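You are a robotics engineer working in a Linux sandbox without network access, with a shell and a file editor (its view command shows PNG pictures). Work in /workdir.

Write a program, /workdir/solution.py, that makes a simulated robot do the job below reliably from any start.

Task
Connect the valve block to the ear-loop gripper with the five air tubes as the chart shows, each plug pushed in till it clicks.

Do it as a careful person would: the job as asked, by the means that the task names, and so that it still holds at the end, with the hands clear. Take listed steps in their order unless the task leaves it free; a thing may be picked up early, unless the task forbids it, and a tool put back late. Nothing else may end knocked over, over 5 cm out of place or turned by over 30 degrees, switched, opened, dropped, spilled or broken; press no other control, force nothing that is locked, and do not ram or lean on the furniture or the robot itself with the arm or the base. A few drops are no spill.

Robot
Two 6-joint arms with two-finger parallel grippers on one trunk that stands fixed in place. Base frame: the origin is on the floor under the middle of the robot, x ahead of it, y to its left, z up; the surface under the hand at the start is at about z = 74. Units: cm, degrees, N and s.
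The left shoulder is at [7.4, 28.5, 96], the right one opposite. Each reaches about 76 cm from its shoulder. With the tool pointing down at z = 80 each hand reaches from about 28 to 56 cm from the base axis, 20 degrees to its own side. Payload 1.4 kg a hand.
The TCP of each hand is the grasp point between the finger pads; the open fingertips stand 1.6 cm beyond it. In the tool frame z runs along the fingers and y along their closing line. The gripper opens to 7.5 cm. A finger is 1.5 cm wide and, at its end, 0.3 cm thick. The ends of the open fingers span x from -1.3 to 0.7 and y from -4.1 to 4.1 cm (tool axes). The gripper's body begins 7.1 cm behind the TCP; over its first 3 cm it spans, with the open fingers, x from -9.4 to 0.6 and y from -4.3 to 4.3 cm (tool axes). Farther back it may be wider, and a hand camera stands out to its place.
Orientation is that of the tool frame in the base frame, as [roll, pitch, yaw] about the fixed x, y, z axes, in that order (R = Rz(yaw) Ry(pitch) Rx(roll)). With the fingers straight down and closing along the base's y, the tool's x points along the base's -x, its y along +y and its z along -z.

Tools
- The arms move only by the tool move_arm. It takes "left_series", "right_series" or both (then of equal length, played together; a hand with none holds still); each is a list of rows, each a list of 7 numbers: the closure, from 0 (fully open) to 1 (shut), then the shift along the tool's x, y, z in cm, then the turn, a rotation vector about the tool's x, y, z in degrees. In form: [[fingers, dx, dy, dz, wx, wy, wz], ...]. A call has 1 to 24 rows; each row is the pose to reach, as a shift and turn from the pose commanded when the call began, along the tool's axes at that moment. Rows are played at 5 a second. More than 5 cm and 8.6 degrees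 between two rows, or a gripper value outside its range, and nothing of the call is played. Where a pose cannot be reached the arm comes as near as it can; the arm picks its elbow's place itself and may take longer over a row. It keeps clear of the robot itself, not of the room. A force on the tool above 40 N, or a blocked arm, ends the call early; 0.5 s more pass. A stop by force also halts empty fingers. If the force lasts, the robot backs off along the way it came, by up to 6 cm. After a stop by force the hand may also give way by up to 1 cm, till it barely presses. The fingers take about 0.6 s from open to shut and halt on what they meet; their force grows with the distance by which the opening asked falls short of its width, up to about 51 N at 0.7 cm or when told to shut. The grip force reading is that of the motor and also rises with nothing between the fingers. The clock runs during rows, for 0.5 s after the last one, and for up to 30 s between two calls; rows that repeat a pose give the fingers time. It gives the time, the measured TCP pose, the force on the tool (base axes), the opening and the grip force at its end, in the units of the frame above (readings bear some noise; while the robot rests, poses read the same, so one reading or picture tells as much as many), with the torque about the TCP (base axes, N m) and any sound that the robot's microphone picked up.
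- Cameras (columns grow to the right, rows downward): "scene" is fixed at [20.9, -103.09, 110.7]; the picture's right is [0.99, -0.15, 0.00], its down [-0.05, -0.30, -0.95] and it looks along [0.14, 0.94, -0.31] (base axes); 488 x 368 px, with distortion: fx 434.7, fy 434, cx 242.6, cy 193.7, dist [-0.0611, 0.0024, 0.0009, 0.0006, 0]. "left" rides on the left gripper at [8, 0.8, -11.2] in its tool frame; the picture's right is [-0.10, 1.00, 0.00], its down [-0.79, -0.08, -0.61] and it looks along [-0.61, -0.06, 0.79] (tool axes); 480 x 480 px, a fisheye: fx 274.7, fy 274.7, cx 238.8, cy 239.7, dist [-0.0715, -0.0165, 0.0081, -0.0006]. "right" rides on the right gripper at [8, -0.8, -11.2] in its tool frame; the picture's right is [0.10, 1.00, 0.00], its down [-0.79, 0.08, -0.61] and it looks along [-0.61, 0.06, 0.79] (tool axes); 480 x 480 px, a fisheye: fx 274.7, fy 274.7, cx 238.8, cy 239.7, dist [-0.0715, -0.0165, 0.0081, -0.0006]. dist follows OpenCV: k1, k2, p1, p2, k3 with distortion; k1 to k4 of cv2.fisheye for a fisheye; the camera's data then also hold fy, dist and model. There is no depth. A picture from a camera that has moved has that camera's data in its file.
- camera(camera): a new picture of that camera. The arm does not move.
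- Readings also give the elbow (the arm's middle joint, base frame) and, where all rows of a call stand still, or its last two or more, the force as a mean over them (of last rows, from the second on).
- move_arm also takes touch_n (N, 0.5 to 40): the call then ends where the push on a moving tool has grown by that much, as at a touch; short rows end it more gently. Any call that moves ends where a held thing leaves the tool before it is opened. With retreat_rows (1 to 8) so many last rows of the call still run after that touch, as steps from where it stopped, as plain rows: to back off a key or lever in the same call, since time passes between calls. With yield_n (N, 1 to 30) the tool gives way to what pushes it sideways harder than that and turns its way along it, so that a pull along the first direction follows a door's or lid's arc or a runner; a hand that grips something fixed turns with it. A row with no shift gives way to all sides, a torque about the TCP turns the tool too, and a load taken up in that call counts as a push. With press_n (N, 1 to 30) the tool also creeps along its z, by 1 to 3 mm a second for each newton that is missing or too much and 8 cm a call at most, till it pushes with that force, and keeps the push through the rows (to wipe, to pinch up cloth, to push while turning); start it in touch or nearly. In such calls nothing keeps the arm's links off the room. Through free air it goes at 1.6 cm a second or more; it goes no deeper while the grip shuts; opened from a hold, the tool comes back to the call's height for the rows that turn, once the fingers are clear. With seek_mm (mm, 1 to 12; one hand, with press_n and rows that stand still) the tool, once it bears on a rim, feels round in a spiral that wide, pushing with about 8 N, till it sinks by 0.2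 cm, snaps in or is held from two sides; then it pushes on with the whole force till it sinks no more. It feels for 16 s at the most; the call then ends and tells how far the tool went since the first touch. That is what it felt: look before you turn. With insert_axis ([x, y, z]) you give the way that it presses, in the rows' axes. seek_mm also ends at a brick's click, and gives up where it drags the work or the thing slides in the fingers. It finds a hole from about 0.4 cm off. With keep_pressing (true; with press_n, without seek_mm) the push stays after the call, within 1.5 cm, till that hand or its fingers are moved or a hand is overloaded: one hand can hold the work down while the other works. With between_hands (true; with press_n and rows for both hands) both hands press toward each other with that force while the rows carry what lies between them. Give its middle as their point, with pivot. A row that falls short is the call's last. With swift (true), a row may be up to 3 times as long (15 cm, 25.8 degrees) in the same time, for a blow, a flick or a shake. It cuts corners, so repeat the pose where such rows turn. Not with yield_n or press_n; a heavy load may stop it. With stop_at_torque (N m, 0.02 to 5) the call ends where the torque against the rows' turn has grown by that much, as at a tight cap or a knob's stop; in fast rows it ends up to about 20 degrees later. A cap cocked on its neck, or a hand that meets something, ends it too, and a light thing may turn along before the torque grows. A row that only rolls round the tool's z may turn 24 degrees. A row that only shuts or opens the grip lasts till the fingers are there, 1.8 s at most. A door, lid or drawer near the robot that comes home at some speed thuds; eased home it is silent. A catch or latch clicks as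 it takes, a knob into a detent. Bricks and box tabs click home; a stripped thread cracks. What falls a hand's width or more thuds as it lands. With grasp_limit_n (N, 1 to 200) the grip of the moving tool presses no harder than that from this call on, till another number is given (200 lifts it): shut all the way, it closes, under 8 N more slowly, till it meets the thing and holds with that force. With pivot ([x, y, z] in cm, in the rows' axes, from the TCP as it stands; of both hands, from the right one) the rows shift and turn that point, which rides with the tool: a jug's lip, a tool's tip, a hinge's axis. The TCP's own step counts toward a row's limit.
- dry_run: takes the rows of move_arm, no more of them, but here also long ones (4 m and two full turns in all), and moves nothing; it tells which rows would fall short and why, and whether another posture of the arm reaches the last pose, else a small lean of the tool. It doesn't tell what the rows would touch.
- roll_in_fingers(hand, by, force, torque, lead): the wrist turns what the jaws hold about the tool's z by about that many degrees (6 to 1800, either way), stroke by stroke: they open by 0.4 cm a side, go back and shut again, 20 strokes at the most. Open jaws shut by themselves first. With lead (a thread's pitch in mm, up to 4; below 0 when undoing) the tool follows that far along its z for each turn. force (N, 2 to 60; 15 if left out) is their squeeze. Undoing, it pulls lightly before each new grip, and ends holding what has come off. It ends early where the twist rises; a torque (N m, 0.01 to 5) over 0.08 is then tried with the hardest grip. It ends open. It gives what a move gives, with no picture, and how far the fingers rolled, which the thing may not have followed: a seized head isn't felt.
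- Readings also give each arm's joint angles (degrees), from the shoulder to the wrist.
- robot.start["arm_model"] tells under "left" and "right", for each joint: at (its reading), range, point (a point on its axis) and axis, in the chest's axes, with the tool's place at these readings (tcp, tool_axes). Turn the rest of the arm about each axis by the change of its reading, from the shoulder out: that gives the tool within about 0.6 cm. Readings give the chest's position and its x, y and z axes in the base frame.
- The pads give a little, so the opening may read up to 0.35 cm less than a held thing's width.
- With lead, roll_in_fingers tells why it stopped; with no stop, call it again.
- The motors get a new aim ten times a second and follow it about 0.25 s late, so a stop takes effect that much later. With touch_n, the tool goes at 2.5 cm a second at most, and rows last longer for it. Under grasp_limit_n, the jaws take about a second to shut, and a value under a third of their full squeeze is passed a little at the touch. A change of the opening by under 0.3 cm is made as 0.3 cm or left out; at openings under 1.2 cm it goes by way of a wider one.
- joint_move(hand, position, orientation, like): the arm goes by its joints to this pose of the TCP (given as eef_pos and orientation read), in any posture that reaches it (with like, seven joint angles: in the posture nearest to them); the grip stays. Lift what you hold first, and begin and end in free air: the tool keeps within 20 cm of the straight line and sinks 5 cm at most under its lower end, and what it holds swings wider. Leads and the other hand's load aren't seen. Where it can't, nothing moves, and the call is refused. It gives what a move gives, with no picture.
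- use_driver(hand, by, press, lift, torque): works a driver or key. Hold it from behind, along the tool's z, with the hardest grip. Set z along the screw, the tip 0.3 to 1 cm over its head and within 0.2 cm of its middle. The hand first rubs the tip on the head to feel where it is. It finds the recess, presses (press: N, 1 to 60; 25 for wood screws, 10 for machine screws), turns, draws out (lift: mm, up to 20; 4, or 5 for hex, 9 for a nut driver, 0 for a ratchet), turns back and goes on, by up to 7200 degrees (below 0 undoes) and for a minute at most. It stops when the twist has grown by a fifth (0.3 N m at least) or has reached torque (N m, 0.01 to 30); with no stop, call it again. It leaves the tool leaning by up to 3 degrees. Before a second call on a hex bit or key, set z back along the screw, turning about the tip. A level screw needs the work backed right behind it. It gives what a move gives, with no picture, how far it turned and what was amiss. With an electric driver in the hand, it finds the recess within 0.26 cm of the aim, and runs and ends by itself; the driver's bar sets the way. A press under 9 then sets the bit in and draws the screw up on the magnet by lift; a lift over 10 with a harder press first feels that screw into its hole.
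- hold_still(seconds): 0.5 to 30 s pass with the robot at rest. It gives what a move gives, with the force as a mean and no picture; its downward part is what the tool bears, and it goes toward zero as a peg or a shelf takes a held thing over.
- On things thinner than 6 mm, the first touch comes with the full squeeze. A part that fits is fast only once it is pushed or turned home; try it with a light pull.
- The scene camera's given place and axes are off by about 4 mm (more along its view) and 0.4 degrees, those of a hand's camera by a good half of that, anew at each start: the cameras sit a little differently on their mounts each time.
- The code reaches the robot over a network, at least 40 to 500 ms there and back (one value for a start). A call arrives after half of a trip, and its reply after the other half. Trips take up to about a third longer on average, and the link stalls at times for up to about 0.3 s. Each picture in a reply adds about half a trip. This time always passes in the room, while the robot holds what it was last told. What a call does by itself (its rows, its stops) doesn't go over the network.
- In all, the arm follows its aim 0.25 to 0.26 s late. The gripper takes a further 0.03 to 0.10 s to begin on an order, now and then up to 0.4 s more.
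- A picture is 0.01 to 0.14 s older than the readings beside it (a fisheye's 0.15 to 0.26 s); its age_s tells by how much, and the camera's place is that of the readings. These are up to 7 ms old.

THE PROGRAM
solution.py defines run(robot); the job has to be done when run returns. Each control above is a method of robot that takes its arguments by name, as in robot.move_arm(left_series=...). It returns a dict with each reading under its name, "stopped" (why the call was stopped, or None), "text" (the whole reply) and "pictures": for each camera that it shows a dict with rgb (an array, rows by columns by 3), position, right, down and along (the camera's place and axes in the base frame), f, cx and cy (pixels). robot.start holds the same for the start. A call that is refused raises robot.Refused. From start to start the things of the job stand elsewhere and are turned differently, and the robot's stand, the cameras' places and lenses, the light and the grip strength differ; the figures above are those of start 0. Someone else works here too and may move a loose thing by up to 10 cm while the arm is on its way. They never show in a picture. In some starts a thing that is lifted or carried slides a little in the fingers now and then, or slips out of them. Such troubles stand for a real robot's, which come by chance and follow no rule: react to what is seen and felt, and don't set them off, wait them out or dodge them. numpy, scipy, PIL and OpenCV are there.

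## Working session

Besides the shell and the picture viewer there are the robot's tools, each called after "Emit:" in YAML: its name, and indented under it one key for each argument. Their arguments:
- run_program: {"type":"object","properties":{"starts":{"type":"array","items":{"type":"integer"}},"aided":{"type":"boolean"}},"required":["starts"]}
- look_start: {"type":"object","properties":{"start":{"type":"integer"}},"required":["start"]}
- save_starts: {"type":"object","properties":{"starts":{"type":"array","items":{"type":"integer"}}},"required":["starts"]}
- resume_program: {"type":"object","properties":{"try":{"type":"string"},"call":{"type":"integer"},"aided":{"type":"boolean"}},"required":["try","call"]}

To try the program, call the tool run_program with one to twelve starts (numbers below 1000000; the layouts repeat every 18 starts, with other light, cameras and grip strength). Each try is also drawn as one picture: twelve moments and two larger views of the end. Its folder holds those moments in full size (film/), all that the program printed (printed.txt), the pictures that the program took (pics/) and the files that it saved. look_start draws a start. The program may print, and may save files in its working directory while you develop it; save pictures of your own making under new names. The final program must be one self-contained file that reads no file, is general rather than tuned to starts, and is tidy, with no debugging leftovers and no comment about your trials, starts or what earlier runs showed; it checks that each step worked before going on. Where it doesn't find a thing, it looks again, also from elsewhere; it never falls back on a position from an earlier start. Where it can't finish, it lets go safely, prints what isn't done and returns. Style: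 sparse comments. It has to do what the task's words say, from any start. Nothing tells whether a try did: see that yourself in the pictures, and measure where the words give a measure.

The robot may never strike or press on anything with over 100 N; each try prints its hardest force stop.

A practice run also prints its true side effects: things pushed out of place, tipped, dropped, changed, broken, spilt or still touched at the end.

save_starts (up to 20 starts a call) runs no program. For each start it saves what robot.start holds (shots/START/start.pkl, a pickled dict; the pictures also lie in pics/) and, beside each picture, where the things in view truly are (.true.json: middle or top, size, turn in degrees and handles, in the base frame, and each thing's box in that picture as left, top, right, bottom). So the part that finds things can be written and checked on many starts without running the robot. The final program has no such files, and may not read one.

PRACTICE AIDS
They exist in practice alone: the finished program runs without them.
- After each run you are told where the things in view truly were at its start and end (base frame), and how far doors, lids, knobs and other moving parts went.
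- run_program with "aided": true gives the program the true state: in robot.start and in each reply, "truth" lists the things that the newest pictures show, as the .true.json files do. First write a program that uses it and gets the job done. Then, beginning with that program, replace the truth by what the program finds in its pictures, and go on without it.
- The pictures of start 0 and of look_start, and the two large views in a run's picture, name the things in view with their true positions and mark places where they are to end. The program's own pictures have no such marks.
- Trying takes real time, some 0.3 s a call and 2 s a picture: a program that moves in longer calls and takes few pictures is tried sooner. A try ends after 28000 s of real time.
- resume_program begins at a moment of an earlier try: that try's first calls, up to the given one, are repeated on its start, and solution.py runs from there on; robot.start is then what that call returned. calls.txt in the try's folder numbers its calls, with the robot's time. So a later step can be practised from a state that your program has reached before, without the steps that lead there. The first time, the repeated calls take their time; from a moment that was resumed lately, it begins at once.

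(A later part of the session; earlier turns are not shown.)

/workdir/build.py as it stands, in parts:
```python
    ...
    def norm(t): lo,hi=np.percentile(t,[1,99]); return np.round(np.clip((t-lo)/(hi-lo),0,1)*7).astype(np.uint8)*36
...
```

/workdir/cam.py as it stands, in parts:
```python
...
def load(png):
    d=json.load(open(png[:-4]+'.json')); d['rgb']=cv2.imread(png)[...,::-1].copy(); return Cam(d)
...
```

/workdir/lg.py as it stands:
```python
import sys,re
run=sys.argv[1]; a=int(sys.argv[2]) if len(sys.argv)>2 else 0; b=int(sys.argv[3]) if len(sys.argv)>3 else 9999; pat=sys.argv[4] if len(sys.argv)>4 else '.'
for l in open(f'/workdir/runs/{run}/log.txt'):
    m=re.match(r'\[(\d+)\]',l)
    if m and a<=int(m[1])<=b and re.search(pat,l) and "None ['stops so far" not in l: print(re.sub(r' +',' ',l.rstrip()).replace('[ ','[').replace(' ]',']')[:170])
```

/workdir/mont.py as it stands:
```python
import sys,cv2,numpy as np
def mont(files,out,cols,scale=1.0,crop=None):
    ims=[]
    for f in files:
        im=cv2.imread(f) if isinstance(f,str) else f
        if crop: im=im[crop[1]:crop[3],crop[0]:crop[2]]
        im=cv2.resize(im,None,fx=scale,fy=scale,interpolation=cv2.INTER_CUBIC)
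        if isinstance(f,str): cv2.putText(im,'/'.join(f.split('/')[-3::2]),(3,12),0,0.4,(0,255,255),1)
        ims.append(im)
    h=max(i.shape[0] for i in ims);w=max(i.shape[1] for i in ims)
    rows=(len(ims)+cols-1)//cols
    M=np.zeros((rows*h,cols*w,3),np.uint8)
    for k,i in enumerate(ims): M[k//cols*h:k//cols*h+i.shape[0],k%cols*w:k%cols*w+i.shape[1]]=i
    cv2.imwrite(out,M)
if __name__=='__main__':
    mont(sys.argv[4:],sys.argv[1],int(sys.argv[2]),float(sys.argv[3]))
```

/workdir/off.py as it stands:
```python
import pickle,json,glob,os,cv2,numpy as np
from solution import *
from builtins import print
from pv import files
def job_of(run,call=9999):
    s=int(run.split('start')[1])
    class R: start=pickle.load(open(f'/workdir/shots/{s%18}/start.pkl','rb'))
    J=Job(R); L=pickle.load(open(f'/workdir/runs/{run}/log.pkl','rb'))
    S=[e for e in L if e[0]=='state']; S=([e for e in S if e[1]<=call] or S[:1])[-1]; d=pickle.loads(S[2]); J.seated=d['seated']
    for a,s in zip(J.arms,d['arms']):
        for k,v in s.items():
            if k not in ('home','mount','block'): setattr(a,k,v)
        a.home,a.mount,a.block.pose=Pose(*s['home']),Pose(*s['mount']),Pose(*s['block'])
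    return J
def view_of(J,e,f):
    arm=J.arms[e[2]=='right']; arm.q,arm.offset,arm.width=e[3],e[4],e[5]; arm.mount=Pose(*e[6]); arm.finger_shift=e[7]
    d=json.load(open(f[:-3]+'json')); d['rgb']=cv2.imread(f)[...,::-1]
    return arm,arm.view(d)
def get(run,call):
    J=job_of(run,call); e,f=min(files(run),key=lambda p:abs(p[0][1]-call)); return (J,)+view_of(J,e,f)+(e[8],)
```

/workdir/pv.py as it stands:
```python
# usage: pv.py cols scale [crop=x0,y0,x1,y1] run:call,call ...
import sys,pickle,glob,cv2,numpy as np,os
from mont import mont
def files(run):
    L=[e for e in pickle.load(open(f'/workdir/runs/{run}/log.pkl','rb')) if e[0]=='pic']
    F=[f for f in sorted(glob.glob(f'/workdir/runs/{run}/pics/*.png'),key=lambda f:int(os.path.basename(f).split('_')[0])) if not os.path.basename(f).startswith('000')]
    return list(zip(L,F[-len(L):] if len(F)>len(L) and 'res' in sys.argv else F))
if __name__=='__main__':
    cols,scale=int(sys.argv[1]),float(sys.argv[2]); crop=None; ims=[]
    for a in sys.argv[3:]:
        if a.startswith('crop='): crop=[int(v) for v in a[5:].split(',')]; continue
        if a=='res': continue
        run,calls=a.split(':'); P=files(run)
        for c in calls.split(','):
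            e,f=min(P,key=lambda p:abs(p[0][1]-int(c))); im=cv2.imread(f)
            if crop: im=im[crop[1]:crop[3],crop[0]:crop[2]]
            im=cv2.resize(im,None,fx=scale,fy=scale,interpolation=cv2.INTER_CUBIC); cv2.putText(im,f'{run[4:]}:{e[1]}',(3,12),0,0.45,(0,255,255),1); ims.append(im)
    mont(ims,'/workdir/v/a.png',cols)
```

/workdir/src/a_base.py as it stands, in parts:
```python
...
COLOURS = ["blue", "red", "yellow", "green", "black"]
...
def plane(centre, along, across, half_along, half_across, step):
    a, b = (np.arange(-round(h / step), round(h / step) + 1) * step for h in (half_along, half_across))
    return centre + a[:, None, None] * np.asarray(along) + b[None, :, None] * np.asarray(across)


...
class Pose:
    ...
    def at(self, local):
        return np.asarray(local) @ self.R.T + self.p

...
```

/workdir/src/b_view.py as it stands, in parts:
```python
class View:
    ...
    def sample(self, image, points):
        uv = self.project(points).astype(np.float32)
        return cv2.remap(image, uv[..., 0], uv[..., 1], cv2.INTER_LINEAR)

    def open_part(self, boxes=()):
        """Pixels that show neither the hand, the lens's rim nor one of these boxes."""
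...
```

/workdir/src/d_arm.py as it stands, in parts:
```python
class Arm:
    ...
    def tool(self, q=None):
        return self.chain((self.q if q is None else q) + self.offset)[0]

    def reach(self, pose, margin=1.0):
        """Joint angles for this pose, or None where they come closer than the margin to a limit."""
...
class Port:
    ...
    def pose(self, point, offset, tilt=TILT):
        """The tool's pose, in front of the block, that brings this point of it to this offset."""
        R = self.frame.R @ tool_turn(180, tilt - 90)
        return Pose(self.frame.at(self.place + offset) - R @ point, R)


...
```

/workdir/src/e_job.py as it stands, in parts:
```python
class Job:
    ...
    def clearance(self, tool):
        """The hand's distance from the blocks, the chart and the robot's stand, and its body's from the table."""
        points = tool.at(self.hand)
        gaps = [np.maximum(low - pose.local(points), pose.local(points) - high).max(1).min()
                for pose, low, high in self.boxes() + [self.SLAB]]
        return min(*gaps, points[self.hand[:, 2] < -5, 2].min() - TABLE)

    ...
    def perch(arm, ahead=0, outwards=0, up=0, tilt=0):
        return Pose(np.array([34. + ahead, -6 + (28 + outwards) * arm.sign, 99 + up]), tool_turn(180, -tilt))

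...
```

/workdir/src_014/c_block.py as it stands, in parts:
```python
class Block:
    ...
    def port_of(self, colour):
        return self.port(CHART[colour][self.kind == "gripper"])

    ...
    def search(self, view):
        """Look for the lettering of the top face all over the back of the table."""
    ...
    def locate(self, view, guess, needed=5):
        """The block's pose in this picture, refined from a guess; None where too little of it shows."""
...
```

```bash
cd /workdir && cat > t12.py <<'E'
import json,glob
for s in range(18):
    T={}
    for f in glob.glob(f'shots/{s}/**/*.true.json',recursive=True):
        d=json.load(open(f))
        for t in (d if isinstance(d,list) else d.get('things',d)):
            T[(t['name'],tuple(t.get('centre') or t.get('top')))]=t
    P=sorted([(k[1][0],k[1][1],k[1][2],k[0][:3],T[k].get('yaw'),T[k].get('tilt')) for k in T if k[0].endswith('plug')],key=lambda p:(p[1]<-10,p[0]))
    B=[(k[0][:5],k[1][0]) for k in T if 'block' in k[0] or 'gripper' in k[0]]
    print(s,' '.join(f"{p[3]}({p[0]:.0f},{p[1]:.0f}{'' if p[2]<74.8 else ',z%.1f'%p[2]})" for p in P),B[:2])
E
python3 t12.py; cat t9.py t11.py
```

```text
0 yel(25,4) blu(31,18) bla(40,3) red(41,22) gre(42,9) blu(29,-40) yel(29,-54) red(35,-36) bla(39,-54) gre(41,-48) []
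1 blu(24,14) yel(24,24) bla(29,8) red(32,16) gre(39,23) blu(24,-44) red(29,-42) yel(30,-34) bla(33,-49) gre(34,-34) []
2 yel(32,24) blu(34,14) bla(40,17) red(43,30) gre(46,21) yel(31,-34) blu(36,-44) bla(41,-40) red(42,-27) gre(46,-36) []
3 yel(29,28) blu(34,27) red(41,19) gre(42,26) bla(43,32) yel(29,-30) blu(35,-31) bla(39,-25) red(42,-39) gre(44,-31) []
4 yel(22,12) blu(28,9) bla(31,15) red(35,22) gre(44,17) yel(26,-46) blu(32,-48) bla(33,-42) red(35,-36) gre(42,-40) []
5 yel(25,22) blu(33,36) red(37,22) bla(42,33) gre(46,26) yel(26,-36) blu(27,-21) red(36,-36) gre(41,-32) bla(43,-24) []
6 yel(36,38) blu(38,32) bla(38,18) red(42,26) gre(46,27) blu(34,-24) yel(36,-18) bla(39,-40) red(42,-32) gre(47,-31) []
7 yel(24,23) blu(30,8) bla(40,25) red(44,23) gre(47,16) yel(25,-34) bla(31,-32) blu(34,-50) gre(41,-40) red(43,-35) []
8 yel(28,25) blu(31,35) bla(40,25) red(42,16) gre(47,25) yel(27,-33) blu(30,-22) bla(32,-32) gre(42,-32) red(51,-41) []
9 yel(18,16) blu(28,25) red(33,19) bla(34,7) gre(39,20) yel(20,-41) blu(23,-33) red(32,-39) bla(33,-51) gre(36,-38) []
10 yel(25,12) gre(29,32) blu(29,14) bla(38,23) red(42,27) blu(29,-44) yel(32,-45) bla(33,-33) red(37,-30) gre(40,-24) []
11 yel(18,28) blu(24,22) bla(28,15) red(34,9) gre(37,27) yel(20,-29) blu(24,-36) bla(33,-42) gre(36,-29) red(41,-45) []
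12 yel(20,31) bla(22,15) blu(24,24) red(28,34) gre(32,30) yel(17,-27) blu(23,-34) red(31,-23) bla(36,-40) gre(36,-27) []
13 blu(22,35) yel(26,24) bla(30,25) red(38,32) gre(39,23) yel(27,-34) blu(32,-21) bla(35,-33) red(37,-25) gre(43,-35) []
14 yel(24,26) bla(31,25) gre(32,33) red(37,23) blu(40,36) yel(22,-31) bla(32,-32) blu(34,-18) red(37,-33) gre(42,-23) []
15 yel(30,15) blu(33,8) bla(38,8) gre(44,14) red(48,22) yel(29,-42) blu(36,-49) red(40,-35) bla(48,-47) gre(50,-42) []
16 yel(19,0) blu(24,18) bla(27,7) red(32,9) gre(38,17) blu(21,-38) bla(25,-50) yel(29,-56) red(32,-49) gre(38,-41) []
17 yel(31,12) blu(36,19) red(39,37) bla(41,30) gre(47,21) blu(30,-38) yel(36,-40) red(38,-21) bla(40,-28) gre(48,-37) []
from off import *
import time
for s in (0,2,16):
    J=job_of(f'014_start{s}')
    print([[a.reach(J.perch(a,*pl),3) is not None for a in J.arms] for pl in ((0, 0, 0, 0), (7, -7, -4, 22), (-4, 9, -2, 0), (7, 8, -4, 22), (-5, -8, -2, 0))])
from mont import mont
ims=[]
class Done(Exception): pass
for run,c0,c1,col in (('014_start16',12,14,'black'),('014_start9',12,14,'black'),('014_start12',12,14,'black'),('014_start12',159,0,'yellow'),('014_start9',403,405,'red')):
    J,a1,v1,T=get(run,c0); _,a0,v0,_=get(run,c0-1); J.views=[v0,v1]
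    J.loose=distinct([p for v in J.views for p in v.plugs([37,v.tool.p[1]],(23,34),J.boxes(.5)) if p.score>.6],lambda p:np.linalg.norm(p.p-p.view.camera.p))
    def pinch(arm,spot,grasp): raise Done(spot)
    J.pinch=pinch; DBG.lines=[]; t=time.time()
    try:
        if c1:
            _,arm,v,_=get(run,c1); pl=v.plugs(v.tool.at([0,0,6]),(8,8),J.boxes(.2),[col])[0]; ob=J.obstacle(pl,Grasp(0,35,0),NARROW); print(run,pl.p,ob); J.make_room(pl,*ob)
        else:
            pl=min((p for p in J.loose if p.colour==col),key=lambda p:p.p[1]); J.pull_out(col,J.arms[1],pl)
    except Done as d: spot=d.args[0]
    print(DBG.lines,time.time()-t)
    v=spot.view; g=plane(np.r_[pl.p[:2],74.2],[-1,0,0],[0,-1,0],14,14,0.1); im=np.uint8(v.sample(v.rgb,g)[...,::-1]).copy()
    px=lambda p:tuple(int(x) for x in (140-10*(p-pl.p)[1::-1]))
    for s in J.stretches(spot.colour,pl.p): cv2.circle(im,px(s.p),1,(255,0,255),-1)
    cv2.circle(im,px(spot.p),6,(0,0,255),1); ims.append(im)
mont(ims,'v/a.png',6)
import re,glob,numpy as np
R=[]
for f in sorted(glob.glob('runs/01[45]*/log.txt')):
    side=rise=None
    for l in open(f):
        l=re.sub(r' +',' ',l).replace('[ ','[').replace(' ]',']')
        m=re.search(r'== \w+ (\w+)',l)
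        if m: side=m[1]; rise=None; got=False
        m=re.search(r'width (\S+) \[(\S+) (\S+) (\S+)\] \((\S+), 35',l)
        if m: rise=float(m[4]); w=float(m[1])
        m=re.search(r'tip \[(\S+) (\S+) (\S+)\].*true \[(\S+), (\S+), (\S+)\] \S+ (\d+)',l)
        if m and rise is not None and not got and float(m[3])<-0.38 and int(m[7])<4:
            R.append((f[5:16]+side,rise,w,float(m[1]))); got=True
X=np.array([r[1:] for r in R]); keys=[r[0] for r in R]
A=np.c_[np.ones(len(X)),X[:,0],X[:,1]-1.46]; c=np.linalg.lstsq(A,X[:,2],rcond=None)[0]; res=X[:,2]-A@c
print(len(X),c,X[:,2].std(),res.std())
for k in sorted(set(keys)): i=[j for j,q in enumerate(keys) if q==k]; print(k,X[i,0],X[i,2],res[i].round(2))
```

```bash
cd /workdir && python3 pv.py 2 1.3 015_start9:82,83 && echo ok
```

```text
ok
```

View /workdir/v/a.png

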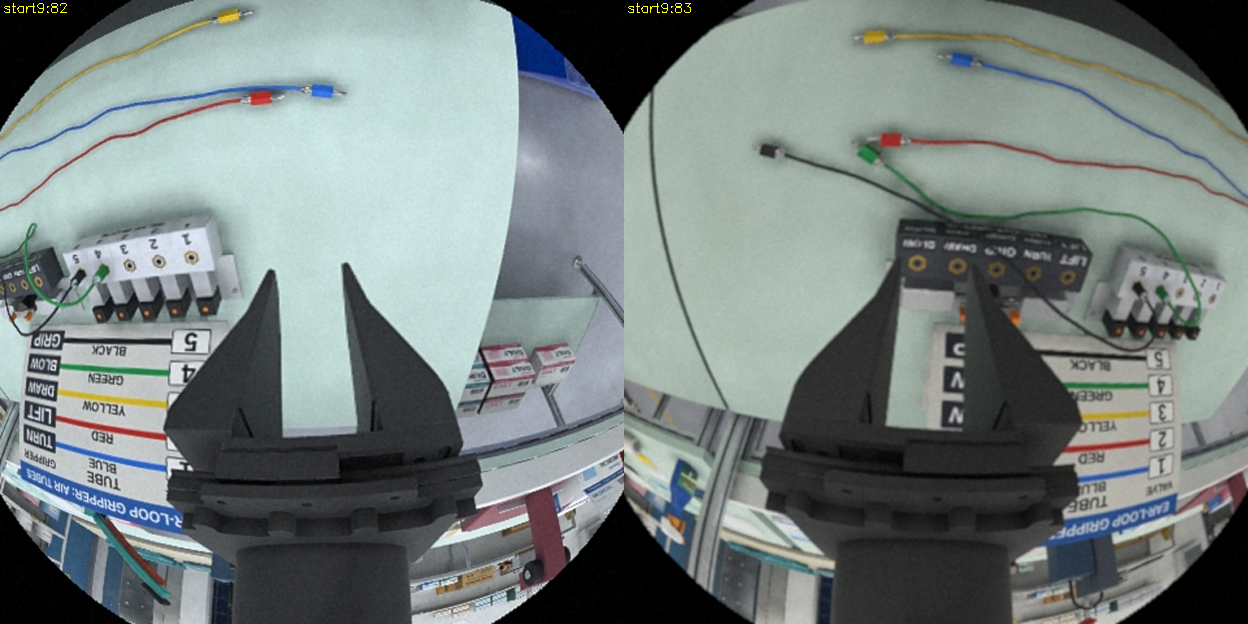

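```bash
cd /workdir && python3 lg.py 015_start12 457 516 'tip|aim|width|push|rock|held' | cut -c1-140; echo; python3 lg.py 015_start16 393 458 'tip|aim|width|push|rock|held' | cut -c1-140
```

```text
[464] width 1.38 [0.42 0.05 0.29] (9, 35.0, 0)
[466] held [0.11 -0.05] 0.91
[468] tip [-1.67 1.08 4.25] held [0.11 0.] 0.69 w 1.38 m 17 true [43.2, -15.5, 84.3] 106.0 1
[468] held [0.11 0.] 0.69
[470] tip [0.08 -0.14 0.57] held [0.12 -0.23] 0.72 w 1.38 m 16 true [44.9, -16.6, 80.7] 103.0 1
[471] aim 0.2 0
[472] tip [0.53 -0.01 -0.03] held [-0.03 -0.18] 0.69 w 1.38 m 16 true [45.2, -16.5, 80.1] 103.0 1
[475] tip [-0.33 -0.06 0.71] held [0.16 -0.13] 0.69 w 1.38 m 16 true [44.5, -16.6, 80.8] 103.0 0
[476] aim -0.05 0.04
[477] tip [0.24 0.03 -0.04] held [-0.05 -0.17] 0.65 w 1.38 m 16 true [45.0, -16.5, 80.1] 103.0 1
[480] tip [-0.52 -0.01 0.65] held [0.15 -0.08] 0.7 w 1.38 m 16 true [44.3, -16.5, 80.8] 104.0 1
[481] aim -0.25 0.06
[482] tip [-0.04 -0.07 -0.13] held [-0.14 -0.21] 0.59 w 1.38 m 16 true [44.7, -16.6, 80.0] 103.0 0
[485] tip [0.46 0.12 0.62] held [0.17 -0.02] 0.66 w 1.36 m 16 true [45.3, -16.4, 80.7] 104.0 1
[486] aim 0.6 0.04
[487] tip [0.86 0.2 -0.03] held [0.01 -0.19] 0.7 w 1.36 m 16 true [45.6, -16.3, 80.1] 104.0 1
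[490] tip [0.31 0.07 0.77] held [0.17 -0.04] 0.6 w 1.36 m 16 true [45.1, -16.4, 80.9] 105.0 2
[491] aim 0.55 0.04
[492] tip [0.96 0.2 -0.03] held [0.03 -0.1] 0.72 w 1.36 m 16 true [45.7, -16.3, 80.1] 105.0 1
[495] tip [0.33 0.02 0.66] held [0.15 -0.08] 0.67 w 1.36 m 16 true [45.1, -16.5, 80.8] 105.0 1
[496] aim 0.5 0.12
[497] tip [0.95 0.12 -0.03] held [0.03 -0.11] 0.72 w 1.36 m 16 true [45.7, -16.4, 80.1] 105.0 1
[500] tip [0.13 0.01 0.67] held [0.16 -0.07] 0.66 w 1.36 m 16 true [44.9, -16.5, 80.8] 105.0 1
[501] aim 0.5 0.23
[502] tip [0.46 -0.04 -0.03] held [-0.06 -0.18] 0.67 w 1.36 m 16 true [45.2, -16.6, 80.1] 105.0 1
[505] tip [-0.77 -0.13 0.61] held [0.11 -0.22] 0.75 w 1.34 m 16 true [44.0, -16.6, 80.7] 105.0 2
[506] aim -0.45 0.08
[507] tip [-0.21 0.01 -0.37] held [0.78 0.9] 0.47 w 1.34 m 16 true [44.5, -16.5, 79.8] 105.0 1
[508] rock 7
[509] tip [-0.34 0. -0.71] held [0.29 -0.05] 0.59 w 1.34 m 16 true [44.7, -16.5, 79.4] 105.0 7
[510] push 15 of 19 [-0.64 -0.04 -0.06]
[511] push 19 of 19 [-0.92 -0.05 -0.51]
[513] tip [-0.33 0.01 -0.74] held [0.33 -0.08] 0.6 w 1.34 m 16 true [44.7, -16.5, 79.4] 106.0 6

[406] width 1.44 [0.67 -0.39 0.41] (0, 35.0, 0)
[408] held [-0.05 -0.1] 0.88
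[410] tip [-1.34 -0.13 4.65] held [-0.05 -0.15] 0.71 w 1.43 m 17 true [43.6, -31.6, 84.8] 153.0 2
[410] held [-0.05 -0.15] 0.71
[412] tip [0.03 0.39 0.55] held [0.01 -0.02] 0.74 w 1.43 m 17 true [44.9, -31.1, 80.6] 153.0 2
[413] aim 0.1 0
[414] tip [0.54 0.03 0.] held [-0.09 -0.15] 0.8 w 1.43 m 17 true [45.3, -31.4, 80.1] 153.0 1
[417] tip [-0.28 0.1 0.64] held [-0.02 -0.14] 0.72 w 1.43 m 17 true [44.5, -31.4, 80.7] 153.0 2
[418] aim -0.05 0.1
[419] tip [-0.04 0.07 -0.11] held [-0.25 -0.23] 0.71 w 1.43 m 15 true [44.7, -31.4, 80.0] 154.0 1
[422] tip [0.01 0.16 0.65] held [-0.01 -0.15] 0.76 w 1.43 m 17 true [44.8, -31.3, 80.8] 154.0 3
[423] aim 0.05 -0.03
[424] tip [0.58 -0.14 -0.01] held [-0.05 -0.15] 0.78 w 1.41 m 15 true [45.3, -31.6, 80.1] 154.0 0
[427] tip [-0.03 0.04 0.61] held [-0.02 -0.14] 0.73 w 1.41 m 17 true [44.8, -31.5, 80.7] 154.0 2
[428] aim 0.05 0.11
[429] tip [-0.21 0.01 -0.39] held [-0.43 -0.33] 0.51 w 1.41 m 16 true [44.6, -31.5, 79.7] 154.0 2
[430] rock 7
[431] tip [-0.38 0.01 -0.69] held [0.18 0.01] 0.65 w 1.41 m 17 true [44.7, -31.5, 79.4] 154.0 6
[432] push 15 of 17 [-0.63 -0.38 0.21]
[433] push 17 of 17 [-0.79 -0.35 0.06]
[435] tip [-0.37 0.01 -0.71] held [0.18 0.01] 0.66 w 1.41 m 17 true [44.7, -31.5, 79.4] 154.0 6
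[438] tip [-0.23 -0.09 0.9] held [-0.08 -0.1] 0.74 w 1.41 m 16 true [44.6, -31.6, 81.0] 154.0 0
[439] aim 0.05 0.11
[440] tip [0.47 0.05 -0.02] held [-0.07 -0.16] 0.73 w 1.41 m 16 true [45.2, -31.4, 80.1] 155.0 2
[443] tip [-0.31 0.07 0.43] held [-0.05 -0.15] 0.82 w 1.41 m 16 true [44.5, -31.4, 80.5] 155.0 0
[444] aim 0.0 0.19
[445] tip [-0.13 -0.06 -0.1] held [-0.23 -0.23] 0.73 w 1.41 m 16 true [44.7, -31.5, 80.0] 155.0 1
[448] tip [-0.01 -0.08 0.77] held [-0.02 -0.14] 0.72 w 1.41 m 16 true [44.8, -31.6, 80.9] 155.0 0
[449] aim 0.0 0.01
[450] tip [0.32 -0.09 -0.02] held [-0.08 -0.15] 0.75 w 1.41 m 16 true [45.1, -31.6, 80.1] 155.0 2
[453] tip [0.44 0.03 0.68] held [-0.02 -0.14] 0.73 w 1.41 m 16 true [45.3, -31.5, 80.8] 155.0 0
[454] aim 0.7 0.04
[455] tip [1.06 0.01 -0.01] held [-0.05 -0.15] 0.78 w 1.41 m 15 true [45.8, -31.5, 80.1] 156.0 1
```

```bash
cd /workdir && python3 lg.py 015_start12 85 120 'tip|aim|width|push|rock|held|!!|regrip' | cut -c1-140; grep -n "snap" runs/014_start9/log.txt | head -12 | cut -c1-60; grep -n "== black" runs/014_start9/log.txt | cut -c1-80; python3 pv.py 3 1.7 crop=120,90,360,290 015_start12:95,97,99,104,110,139 && echo ok
```

```text
[92] width 1.46 [-0.29 0.23 -0.37] (0, 35.0, 0)
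[94] held [-0.21 -0.05] 0.93
[96] tip [-1.03 0.34 4.78] held [-0.22 -0.01] 0.93 w 1.46 m 17 true [43.4, 10.8, 85.0] 29.0 1
[96] held [-0.22 -0.01] 0.93
[98] tip [0.32 0.07 0.68] held [-0.23 -0.04] 0.91 w 1.46 m 16 true [44.6, 10.6, 80.8] 29.0 1
[99] aim 0.25 0
[100] tip [0.19 0.02 -0.45] held [-0.17 -0.01] 0.9 w 1.46 m 14 true [44.5, 10.5, 79.7] 29.0 1
[101] push 15 of 21 [-0.54 0. -0.31]
[102] push 20 of 21 [-0.76 0.14 -0.86]
[103] push 21 of 21 [-0.72 0.25 -0.9]
[105] tip [0.2 0.02 -1.3] held [-0.3 -0.03] 0.86 w 1.46 m 11 true [44.5, 10.5, 78.9] 29.0 0
[105] regrip 60 0.2
[108] tip [-0.36 0.07 2.17] held [0.93 -0.05] 0.81 w 2.65 m 16 true [44.5, 10.5, 78.9] 29.0 1
[110] tip [-0.14 -0.08 1.34] held [0.4 0.11] 0.81 w 2.65 m 16 true [44.5, 10.5, 78.9] 29.0 1
[112] push 15 of 30 [-0.57 -0.11 -0.12]
[113] !! None ['heard: snap']
[113] push 20 of 30 [-0.84 0.08 -0.51]
49:[79]    !! None ['heard: snap']
63:[102]    !! None ['heard: snap']
77:[125]    !! None ['heard: snap']
99:[164]    !! None ['heard: snap']
113:[187]    !! None ['heard: snap']
145:[243]    !! None ['heard: snap']
159:[267]    !! None ['heard: snap']
228:[396]    !! None ['heard: snap']
12:[12] == black left at [32.15  6.52] 88.0 t=10.1 real=15
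21:[29] == black left at [32.07 26.77] 86.0 t=34.7 real=59
30:[46] == black left at [37.82 28.25] 90.0 t=58.2 real=99
67:[109] == black right at [ 34.48 -25.97] 264.0 t=152.0 real=262
117:[194] == black left at [39.44 18.87] 80.0 t=278.8 real=513
125:[211] == black left at [25.98 15.31] 136.0 t=304.3 real=555
ok
```

View /workdir/v/a.png

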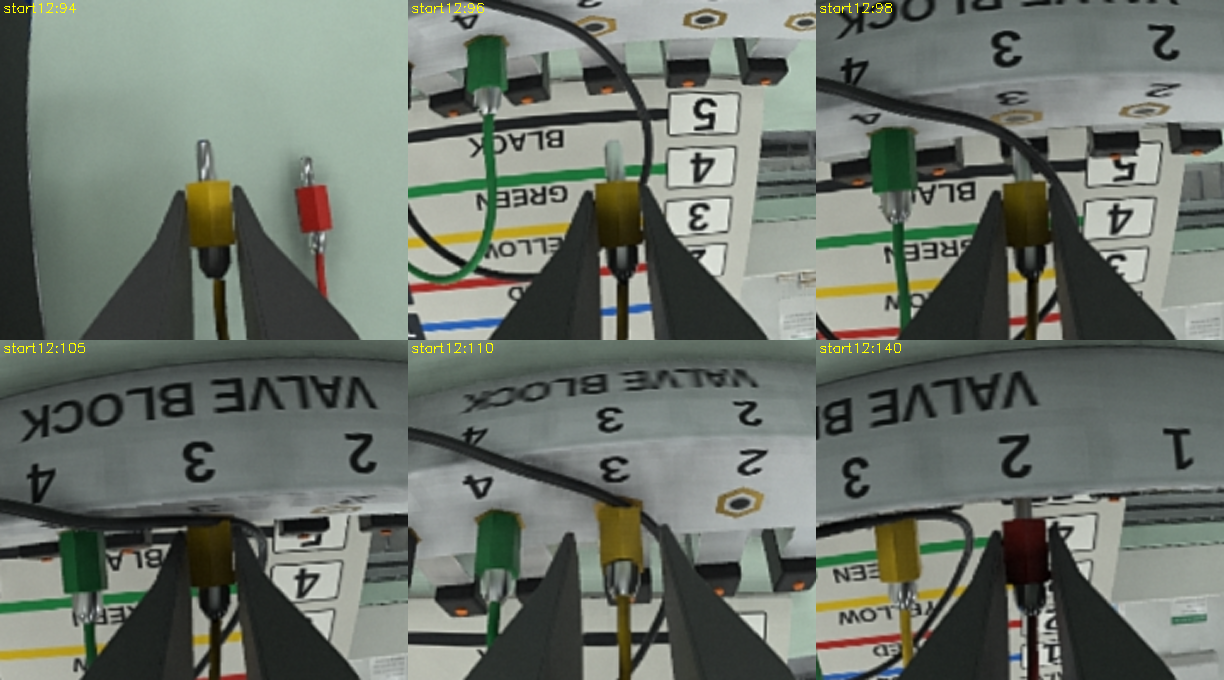

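```bash
cd /workdir && cat > t13.py <<'E'
import pickle,glob,numpy as np
for r in sorted(glob.glob('runs/01[45]*')):
    L=[e for e in pickle.load(open(r+'/log.pkl','rb')) if e[0]=='pic' and e[8]]
    H={}
    for e in L:
        for t in e[8]:
            if t['name'].endswith('plug') and 78.5<t['centre'][2]<79.3 and t['centre'][0]>43:
                k=(t['name'][:3],'L' if t['centre'][1]>-6 else 'R'); h=H.setdefault(k,[])
                if not h or h[-1][1]!=t['centre'][2]: h.append((e[1],t['centre'][2]))
    print(r[5:],{k[0]+k[1]:v for k,v in H.items() if v[-1][1]!=78.7}, len(H))
E
python3 t13.py
```

```text
014_start0 {} 8
014_start12 {} 8
014_start15 {} 7
014_start16 {'redR': [(66, 78.8)], 'blaR': [(164, 78.8), (348, 78.9), (348, 78.8), (351, 78.9), (351, 78.8), (353, 78.9), (353, 78.8)]} 5
014_start2 {} 10
014_start9 {'greR': [(189, 78.7), (262, 78.8)]} 7
015_start12 {'yelL': [(105, 78.9), (118, 79.0)]} 7
015_start15 {} 9
015_start16 {'redL': [(152, 78.7), (281, 78.8)]} 7
015_start9 {} 5
```

```bash
cd /workdir && cat > t14.py <<'E'
import re,glob,numpy as np
Z=[];F=[];N=[]
for f in sorted(glob.glob('runs/01[45]*/log.txt')):
    snap=False; last=''; above=False
    for l in open(f):
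        l=re.sub(r' +',' ',l).replace('[ ','[').replace(' ]',']')
        if '==' in l: snap=above=False
        if 'regrip' in l: above=True
        if 'snap' in l: snap=True
        m=re.search(r'tip \[(\S+) (\S+) (\S+)\].*true \[(\S+), (\S+), (\S+)\] \S+ (\d+)',l)
        if m and not above:
            z,t=float(m[3]),float(m[6])
            if snap: Z.append((z,t)); snap=False
            elif 'push' in last: N.append((z,t,int(m[7])))
            elif 'aim' in last: F.append((z,t))
        last=l
print('snap',sorted(Z)); print('nosnap',sorted(N)); F=np.array(F)
for t in np.unique(F[:,1]): print(t,len(F[F[:,1]==t]),F[F[:,1]==t,0].min(),F[F[:,1]==t,0].max())
E
python3 t14.py; python3 lg.py 014_start9 109 165 'tip|aim|width|push|rock|!!|regrip' | cut -c1-140 | tail -12
```

```text
snap [(-1.7, 78.7), (-1.54, 78.7), (-1.53, 78.7), (-1.52, 78.7), (-1.52, 78.7), (-1.52, 78.7), (-1.51, 78.7), (-1.51, 78.7), (-1.51, 78.7), (-1.51, 78.7), (-1.51, 78.7), (-1.5, 78.7), (-1.5, 78.7), (-1.5, 78.7), (-1.5, 78.7), (-1.5, 78.7), (-1.5, 78.7), (-1.5, 78.7), (-1.49, 78.7), (-1.49, 78.7), (-1.49, 78.7), (-1.49, 78.7), (-1.48, 78.7), (-1.48, 78.7), (-1.48, 78.7), (-1.48, 78.7), (-1.48, 78.7), (-1.48, 78.7), (-1.48, 78.7), (-1.48, 78.7), (-1.48, 78.7), (-1.48, 78.7), (-1.47, 78.7), (-1.47, 78.7), (-1.47, 78.7), (-1.47, 78.7), (-1.47, 78.7), (-1.47, 78.7), (-1.47, 78.7), (-1.47, 78.7), (-1.47, 78.7), (-1.47, 78.7), (-1.47, 78.7), (-1.46, 78.7), (-1.46, 78.7), (-1.46, 78.7), (-1.45, 78.7), (-1.45, 78.7), (-1.45, 78.7), (-1.45, 78.7), (-1.45, 78.7), (-1.45, 78.7), (-1.44, 78.7), (-1.44, 78.7), (-1.44, 78.7), (-1.44, 78.7), (-1.44, 78.7), (-1.44, 78.7), (-1.44, 78.7), (-1.43, 78.7), (-1.42, 78.7), (-1.4, 78.7), (-1.4, 78.7), (-1.4, 78.7), (-1.39, 78.7), (-1.33, 78.8), (-1.32, 78.8)]
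nosnap [(-1.3, 78.9, 0), (-1.3, 78.9, 2), (-1.24, 78.9, 1), (-1.24, 78.9, 1), (-1.24, 78.9, 2), (-1.08, 79.1, 2), (-1.08, 79.1, 2), (-1.06, 79.1, 3), (-0.99, 79.2, 4), (-0.9, 79.2, 5), (-0.87, 79.4, 7), (-0.86, 79.4, 6), (-0.83, 79.3, 5), (-0.81, 79.4, 7), (-0.79, 79.4, 7), (-0.78, 79.4, 5), (-0.78, 79.4, 6), (-0.75, 79.4, 6), (-0.75, 79.4, 6), (-0.75, 79.4, 7), (-0.74, 79.4, 6), (-0.74, 79.4, 6), (-0.73, 79.4, 7), (-0.73, 79.4, 8), (-0.71, 79.4, 6), (-0.7, 79.4, 7), (-0.7, 79.4, 8), (-0.7, 79.4, 8), (-0.68, 79.5, 8), (-0.67, 79.5, 9), (-0.65, 79.5, 10), (-0.64, 79.5, 9), (-0.62, 79.5, 10), (-0.61, 79.5, 10), (-0.58, 79.5, 11), (-0.57, 79.5, 12)]
79.3 2 -0.89 -0.87
79.4 2 -0.79 -0.79
79.5 1 -0.65 -0.65
79.6 6 -0.61 -0.48
79.7 19 -0.72 -0.39
79.8 7 -0.52 -0.34
79.9 1 -0.22 -0.22
80.0 8 -0.23 -0.1
80.1 18 -0.11 0.0
[124] tip [0.14 -0.01 -0.54] held [0. 0.49] 0.47 w 1.43 m 16 true [44.5, -26.5, 79.6] -152.0 1
[125] !! None ['heard: snap']
[125] push 15 of 16 [-0.68 -0.18 -0.78]
[127] tip [0.14 -0.01 -1.45] held [1.26 -0.45] 0.63 w 1.43 m 15 true [44.5, -26.5, 78.7] -151.0 1
[139] width 1.38 [0.08 0.15 -0.13] (0, 0, -12)
[154] width 1.43 [0.14 0.1 -0.32] (0, 35.0, 0)
[158] tip [-1.62 0.11 4.49] held [0.12 0.05] 0.91 w 1.43 m 16 true [42.8, -30.6, 84.7] -149.0 1
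[160] tip [-0.03 0.15 0.61] held [0.18 0.12] 0.92 w 1.43 m 15 true [44.4, -30.5, 80.8] -149.0 2
[162] tip [0.15 -0.02 -0.42] held [0.12 0.1] 0.93 w 1.43 m 16 true [44.5, -30.7, 79.7] -149.0 0
[163] push 15 of 16 [-0.66 -0.08 -0.52]
[164] !! None ['heard: snap']
[164] push 16 of 16 [-0.66 -0.03 -0.72]
```

```bash
cd /workdir && cp -r src src_015 && cat > t15.py <<'E'
from off import *
import sys
res={0:[],1:[]}
for run in sorted(os.listdir('runs')):
    if run[:3] not in ('014','015'): continue
    J=job_of(run)
    for e,f in files(run):
        if not e[8]: continue
        arm,v=view_of(J,e,f)
        if v.tool.p[2]<94 or e[1]<11: continue
        b=arm.block; pose=b.locate(v,b.pose)
        if pose is None: res.setdefault('none',[]).append((run,e[1])); continue
        sh=v.open_part()
        for c in COLOURS:
            pt=b.port_of(c); g=pose.at(plane(pt,b.ROWS['ring'],b.ACROSS,1.12+.24,1.12+.24,b.STEP))
            m=cv2.matchTemplate(v.sample(v.brass,g),b.marks[0][2],cv2.TM_CCOEFF_NORMED).max()
            shown=v.sample(sh,g).min()
            occ=any(t['name']==c+' plug' and t['centre'][2]>78 and np.linalg.norm(np.array(t['centre'][:2])-pose.at(pt)[:2])<2.5 for t in e[8])
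            if shown>0.9: res[int(occ)].append((round(float(m),2),run[2:],e[1],c[:3],arm.side[0]))
print(len(res.get('none',[])),res.get('none',[])[:10])
for k in (0,1):
    r=sorted(res[k]); print(k,len(r),np.percentile([x[0] for x in r],[0,1,5,25,50,75,95,99,100])); print(r[:12] if k==0 else r[-12:])
J=job_of('014_start2')
for pl in ((0,0,-4,-20),(0,0,-4,-15),(3,0,-4,-20),(0,0,0,-15)): print(pl,[(a.reach(J.perch(a,*pl),0).round(0),round(J.clearance(J.perch(a,*pl)),1)) if a.reach(J.perch(a,*pl),0) is not None else None for a in J.arms])
print(J.arms[0].limits)
E
time python3 t15.py
```

```text
65 [('014_start0', 215), ('014_start0', 238), ('014_start0', 240), ('014_start0', 242), ('014_start0', 244), ('014_start0', 246), ('014_start0', 248), ('014_start0', 250), ('014_start0', 252), ('014_start0', 268)]
0 751 [0.01 0.17 0.6  0.77 0.81 0.85 0.87 0.91 0.92]
[(0.01, '4_start12', 162, 'bla', 'l'), (0.02, '4_start12', 160, 'bla', 'l'), (0.12, '4_start16', 327, 'bla', 'l'), (0.12, '4_start9', 273, 'blu', 'l'), (0.14, '4_start15', 106, 'yel', 'r'), (0.14, '5_start15', 99, 'yel', 'r'), (0.16, '4_start15', 152, 'yel', 'r'), (0.17, '4_start15', 129, 'yel', 'r'), (0.17, '5_start15', 122, 'yel', 'r'), (0.21, '5_start15', 175, 'yel', 'r'), (0.22, '4_start12', 135, 'gre', 'l'), (0.22, '5_start15', 152, 'yel', 'r')]
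1 498 [-0.12 -0.06 -0.02  0.21  0.34  0.42  0.59  0.62  0.65]
[(0.61, '4_start16', 238, 'bla', 'r'), (0.61, '5_start9', 142, 'bla', 'l'), (0.61, '5_start9', 152, 'bla', 'l'), (0.61, '5_start9', 172, 'bla', 'l'), (0.61, '5_start9', 196, 'bla', 'l'), (0.62, '4_start12', 161, 'bla', 'r'), (0.62, '4_start12', 163, 'bla', 'r'), (0.62, '4_start12', 597, 'bla', 'r'), (0.62, '5_start9', 82, 'bla', 'l'), (0.63, '5_start12', 46, 'bla', 'l'), (0.63, '5_start9', 162, 'bla', 'l'), (0.65, '4_start0', 413, 'bla', 'r')]
(0, 0, -4, -20) [None, None]
(0, 0, -4, -15) [(array([12., 27., 81., 87., 86., 12.]), np.float64(15.2)), (array([-6., 26., 84., 86., 92., -6.]), np.float64(15.3))]
(3, 0, -4, -20) [None, None]
(0, 0, 0, -15) [None, None]
[[-148.  173.]
 [ -88.  118.]
 [   2.  175.]
 [ -88.   88.]
 [   2.  178.]
 [-118.  118.]]
real	0m41.806s
user	0m37.637s
sys	0m0.806s
```

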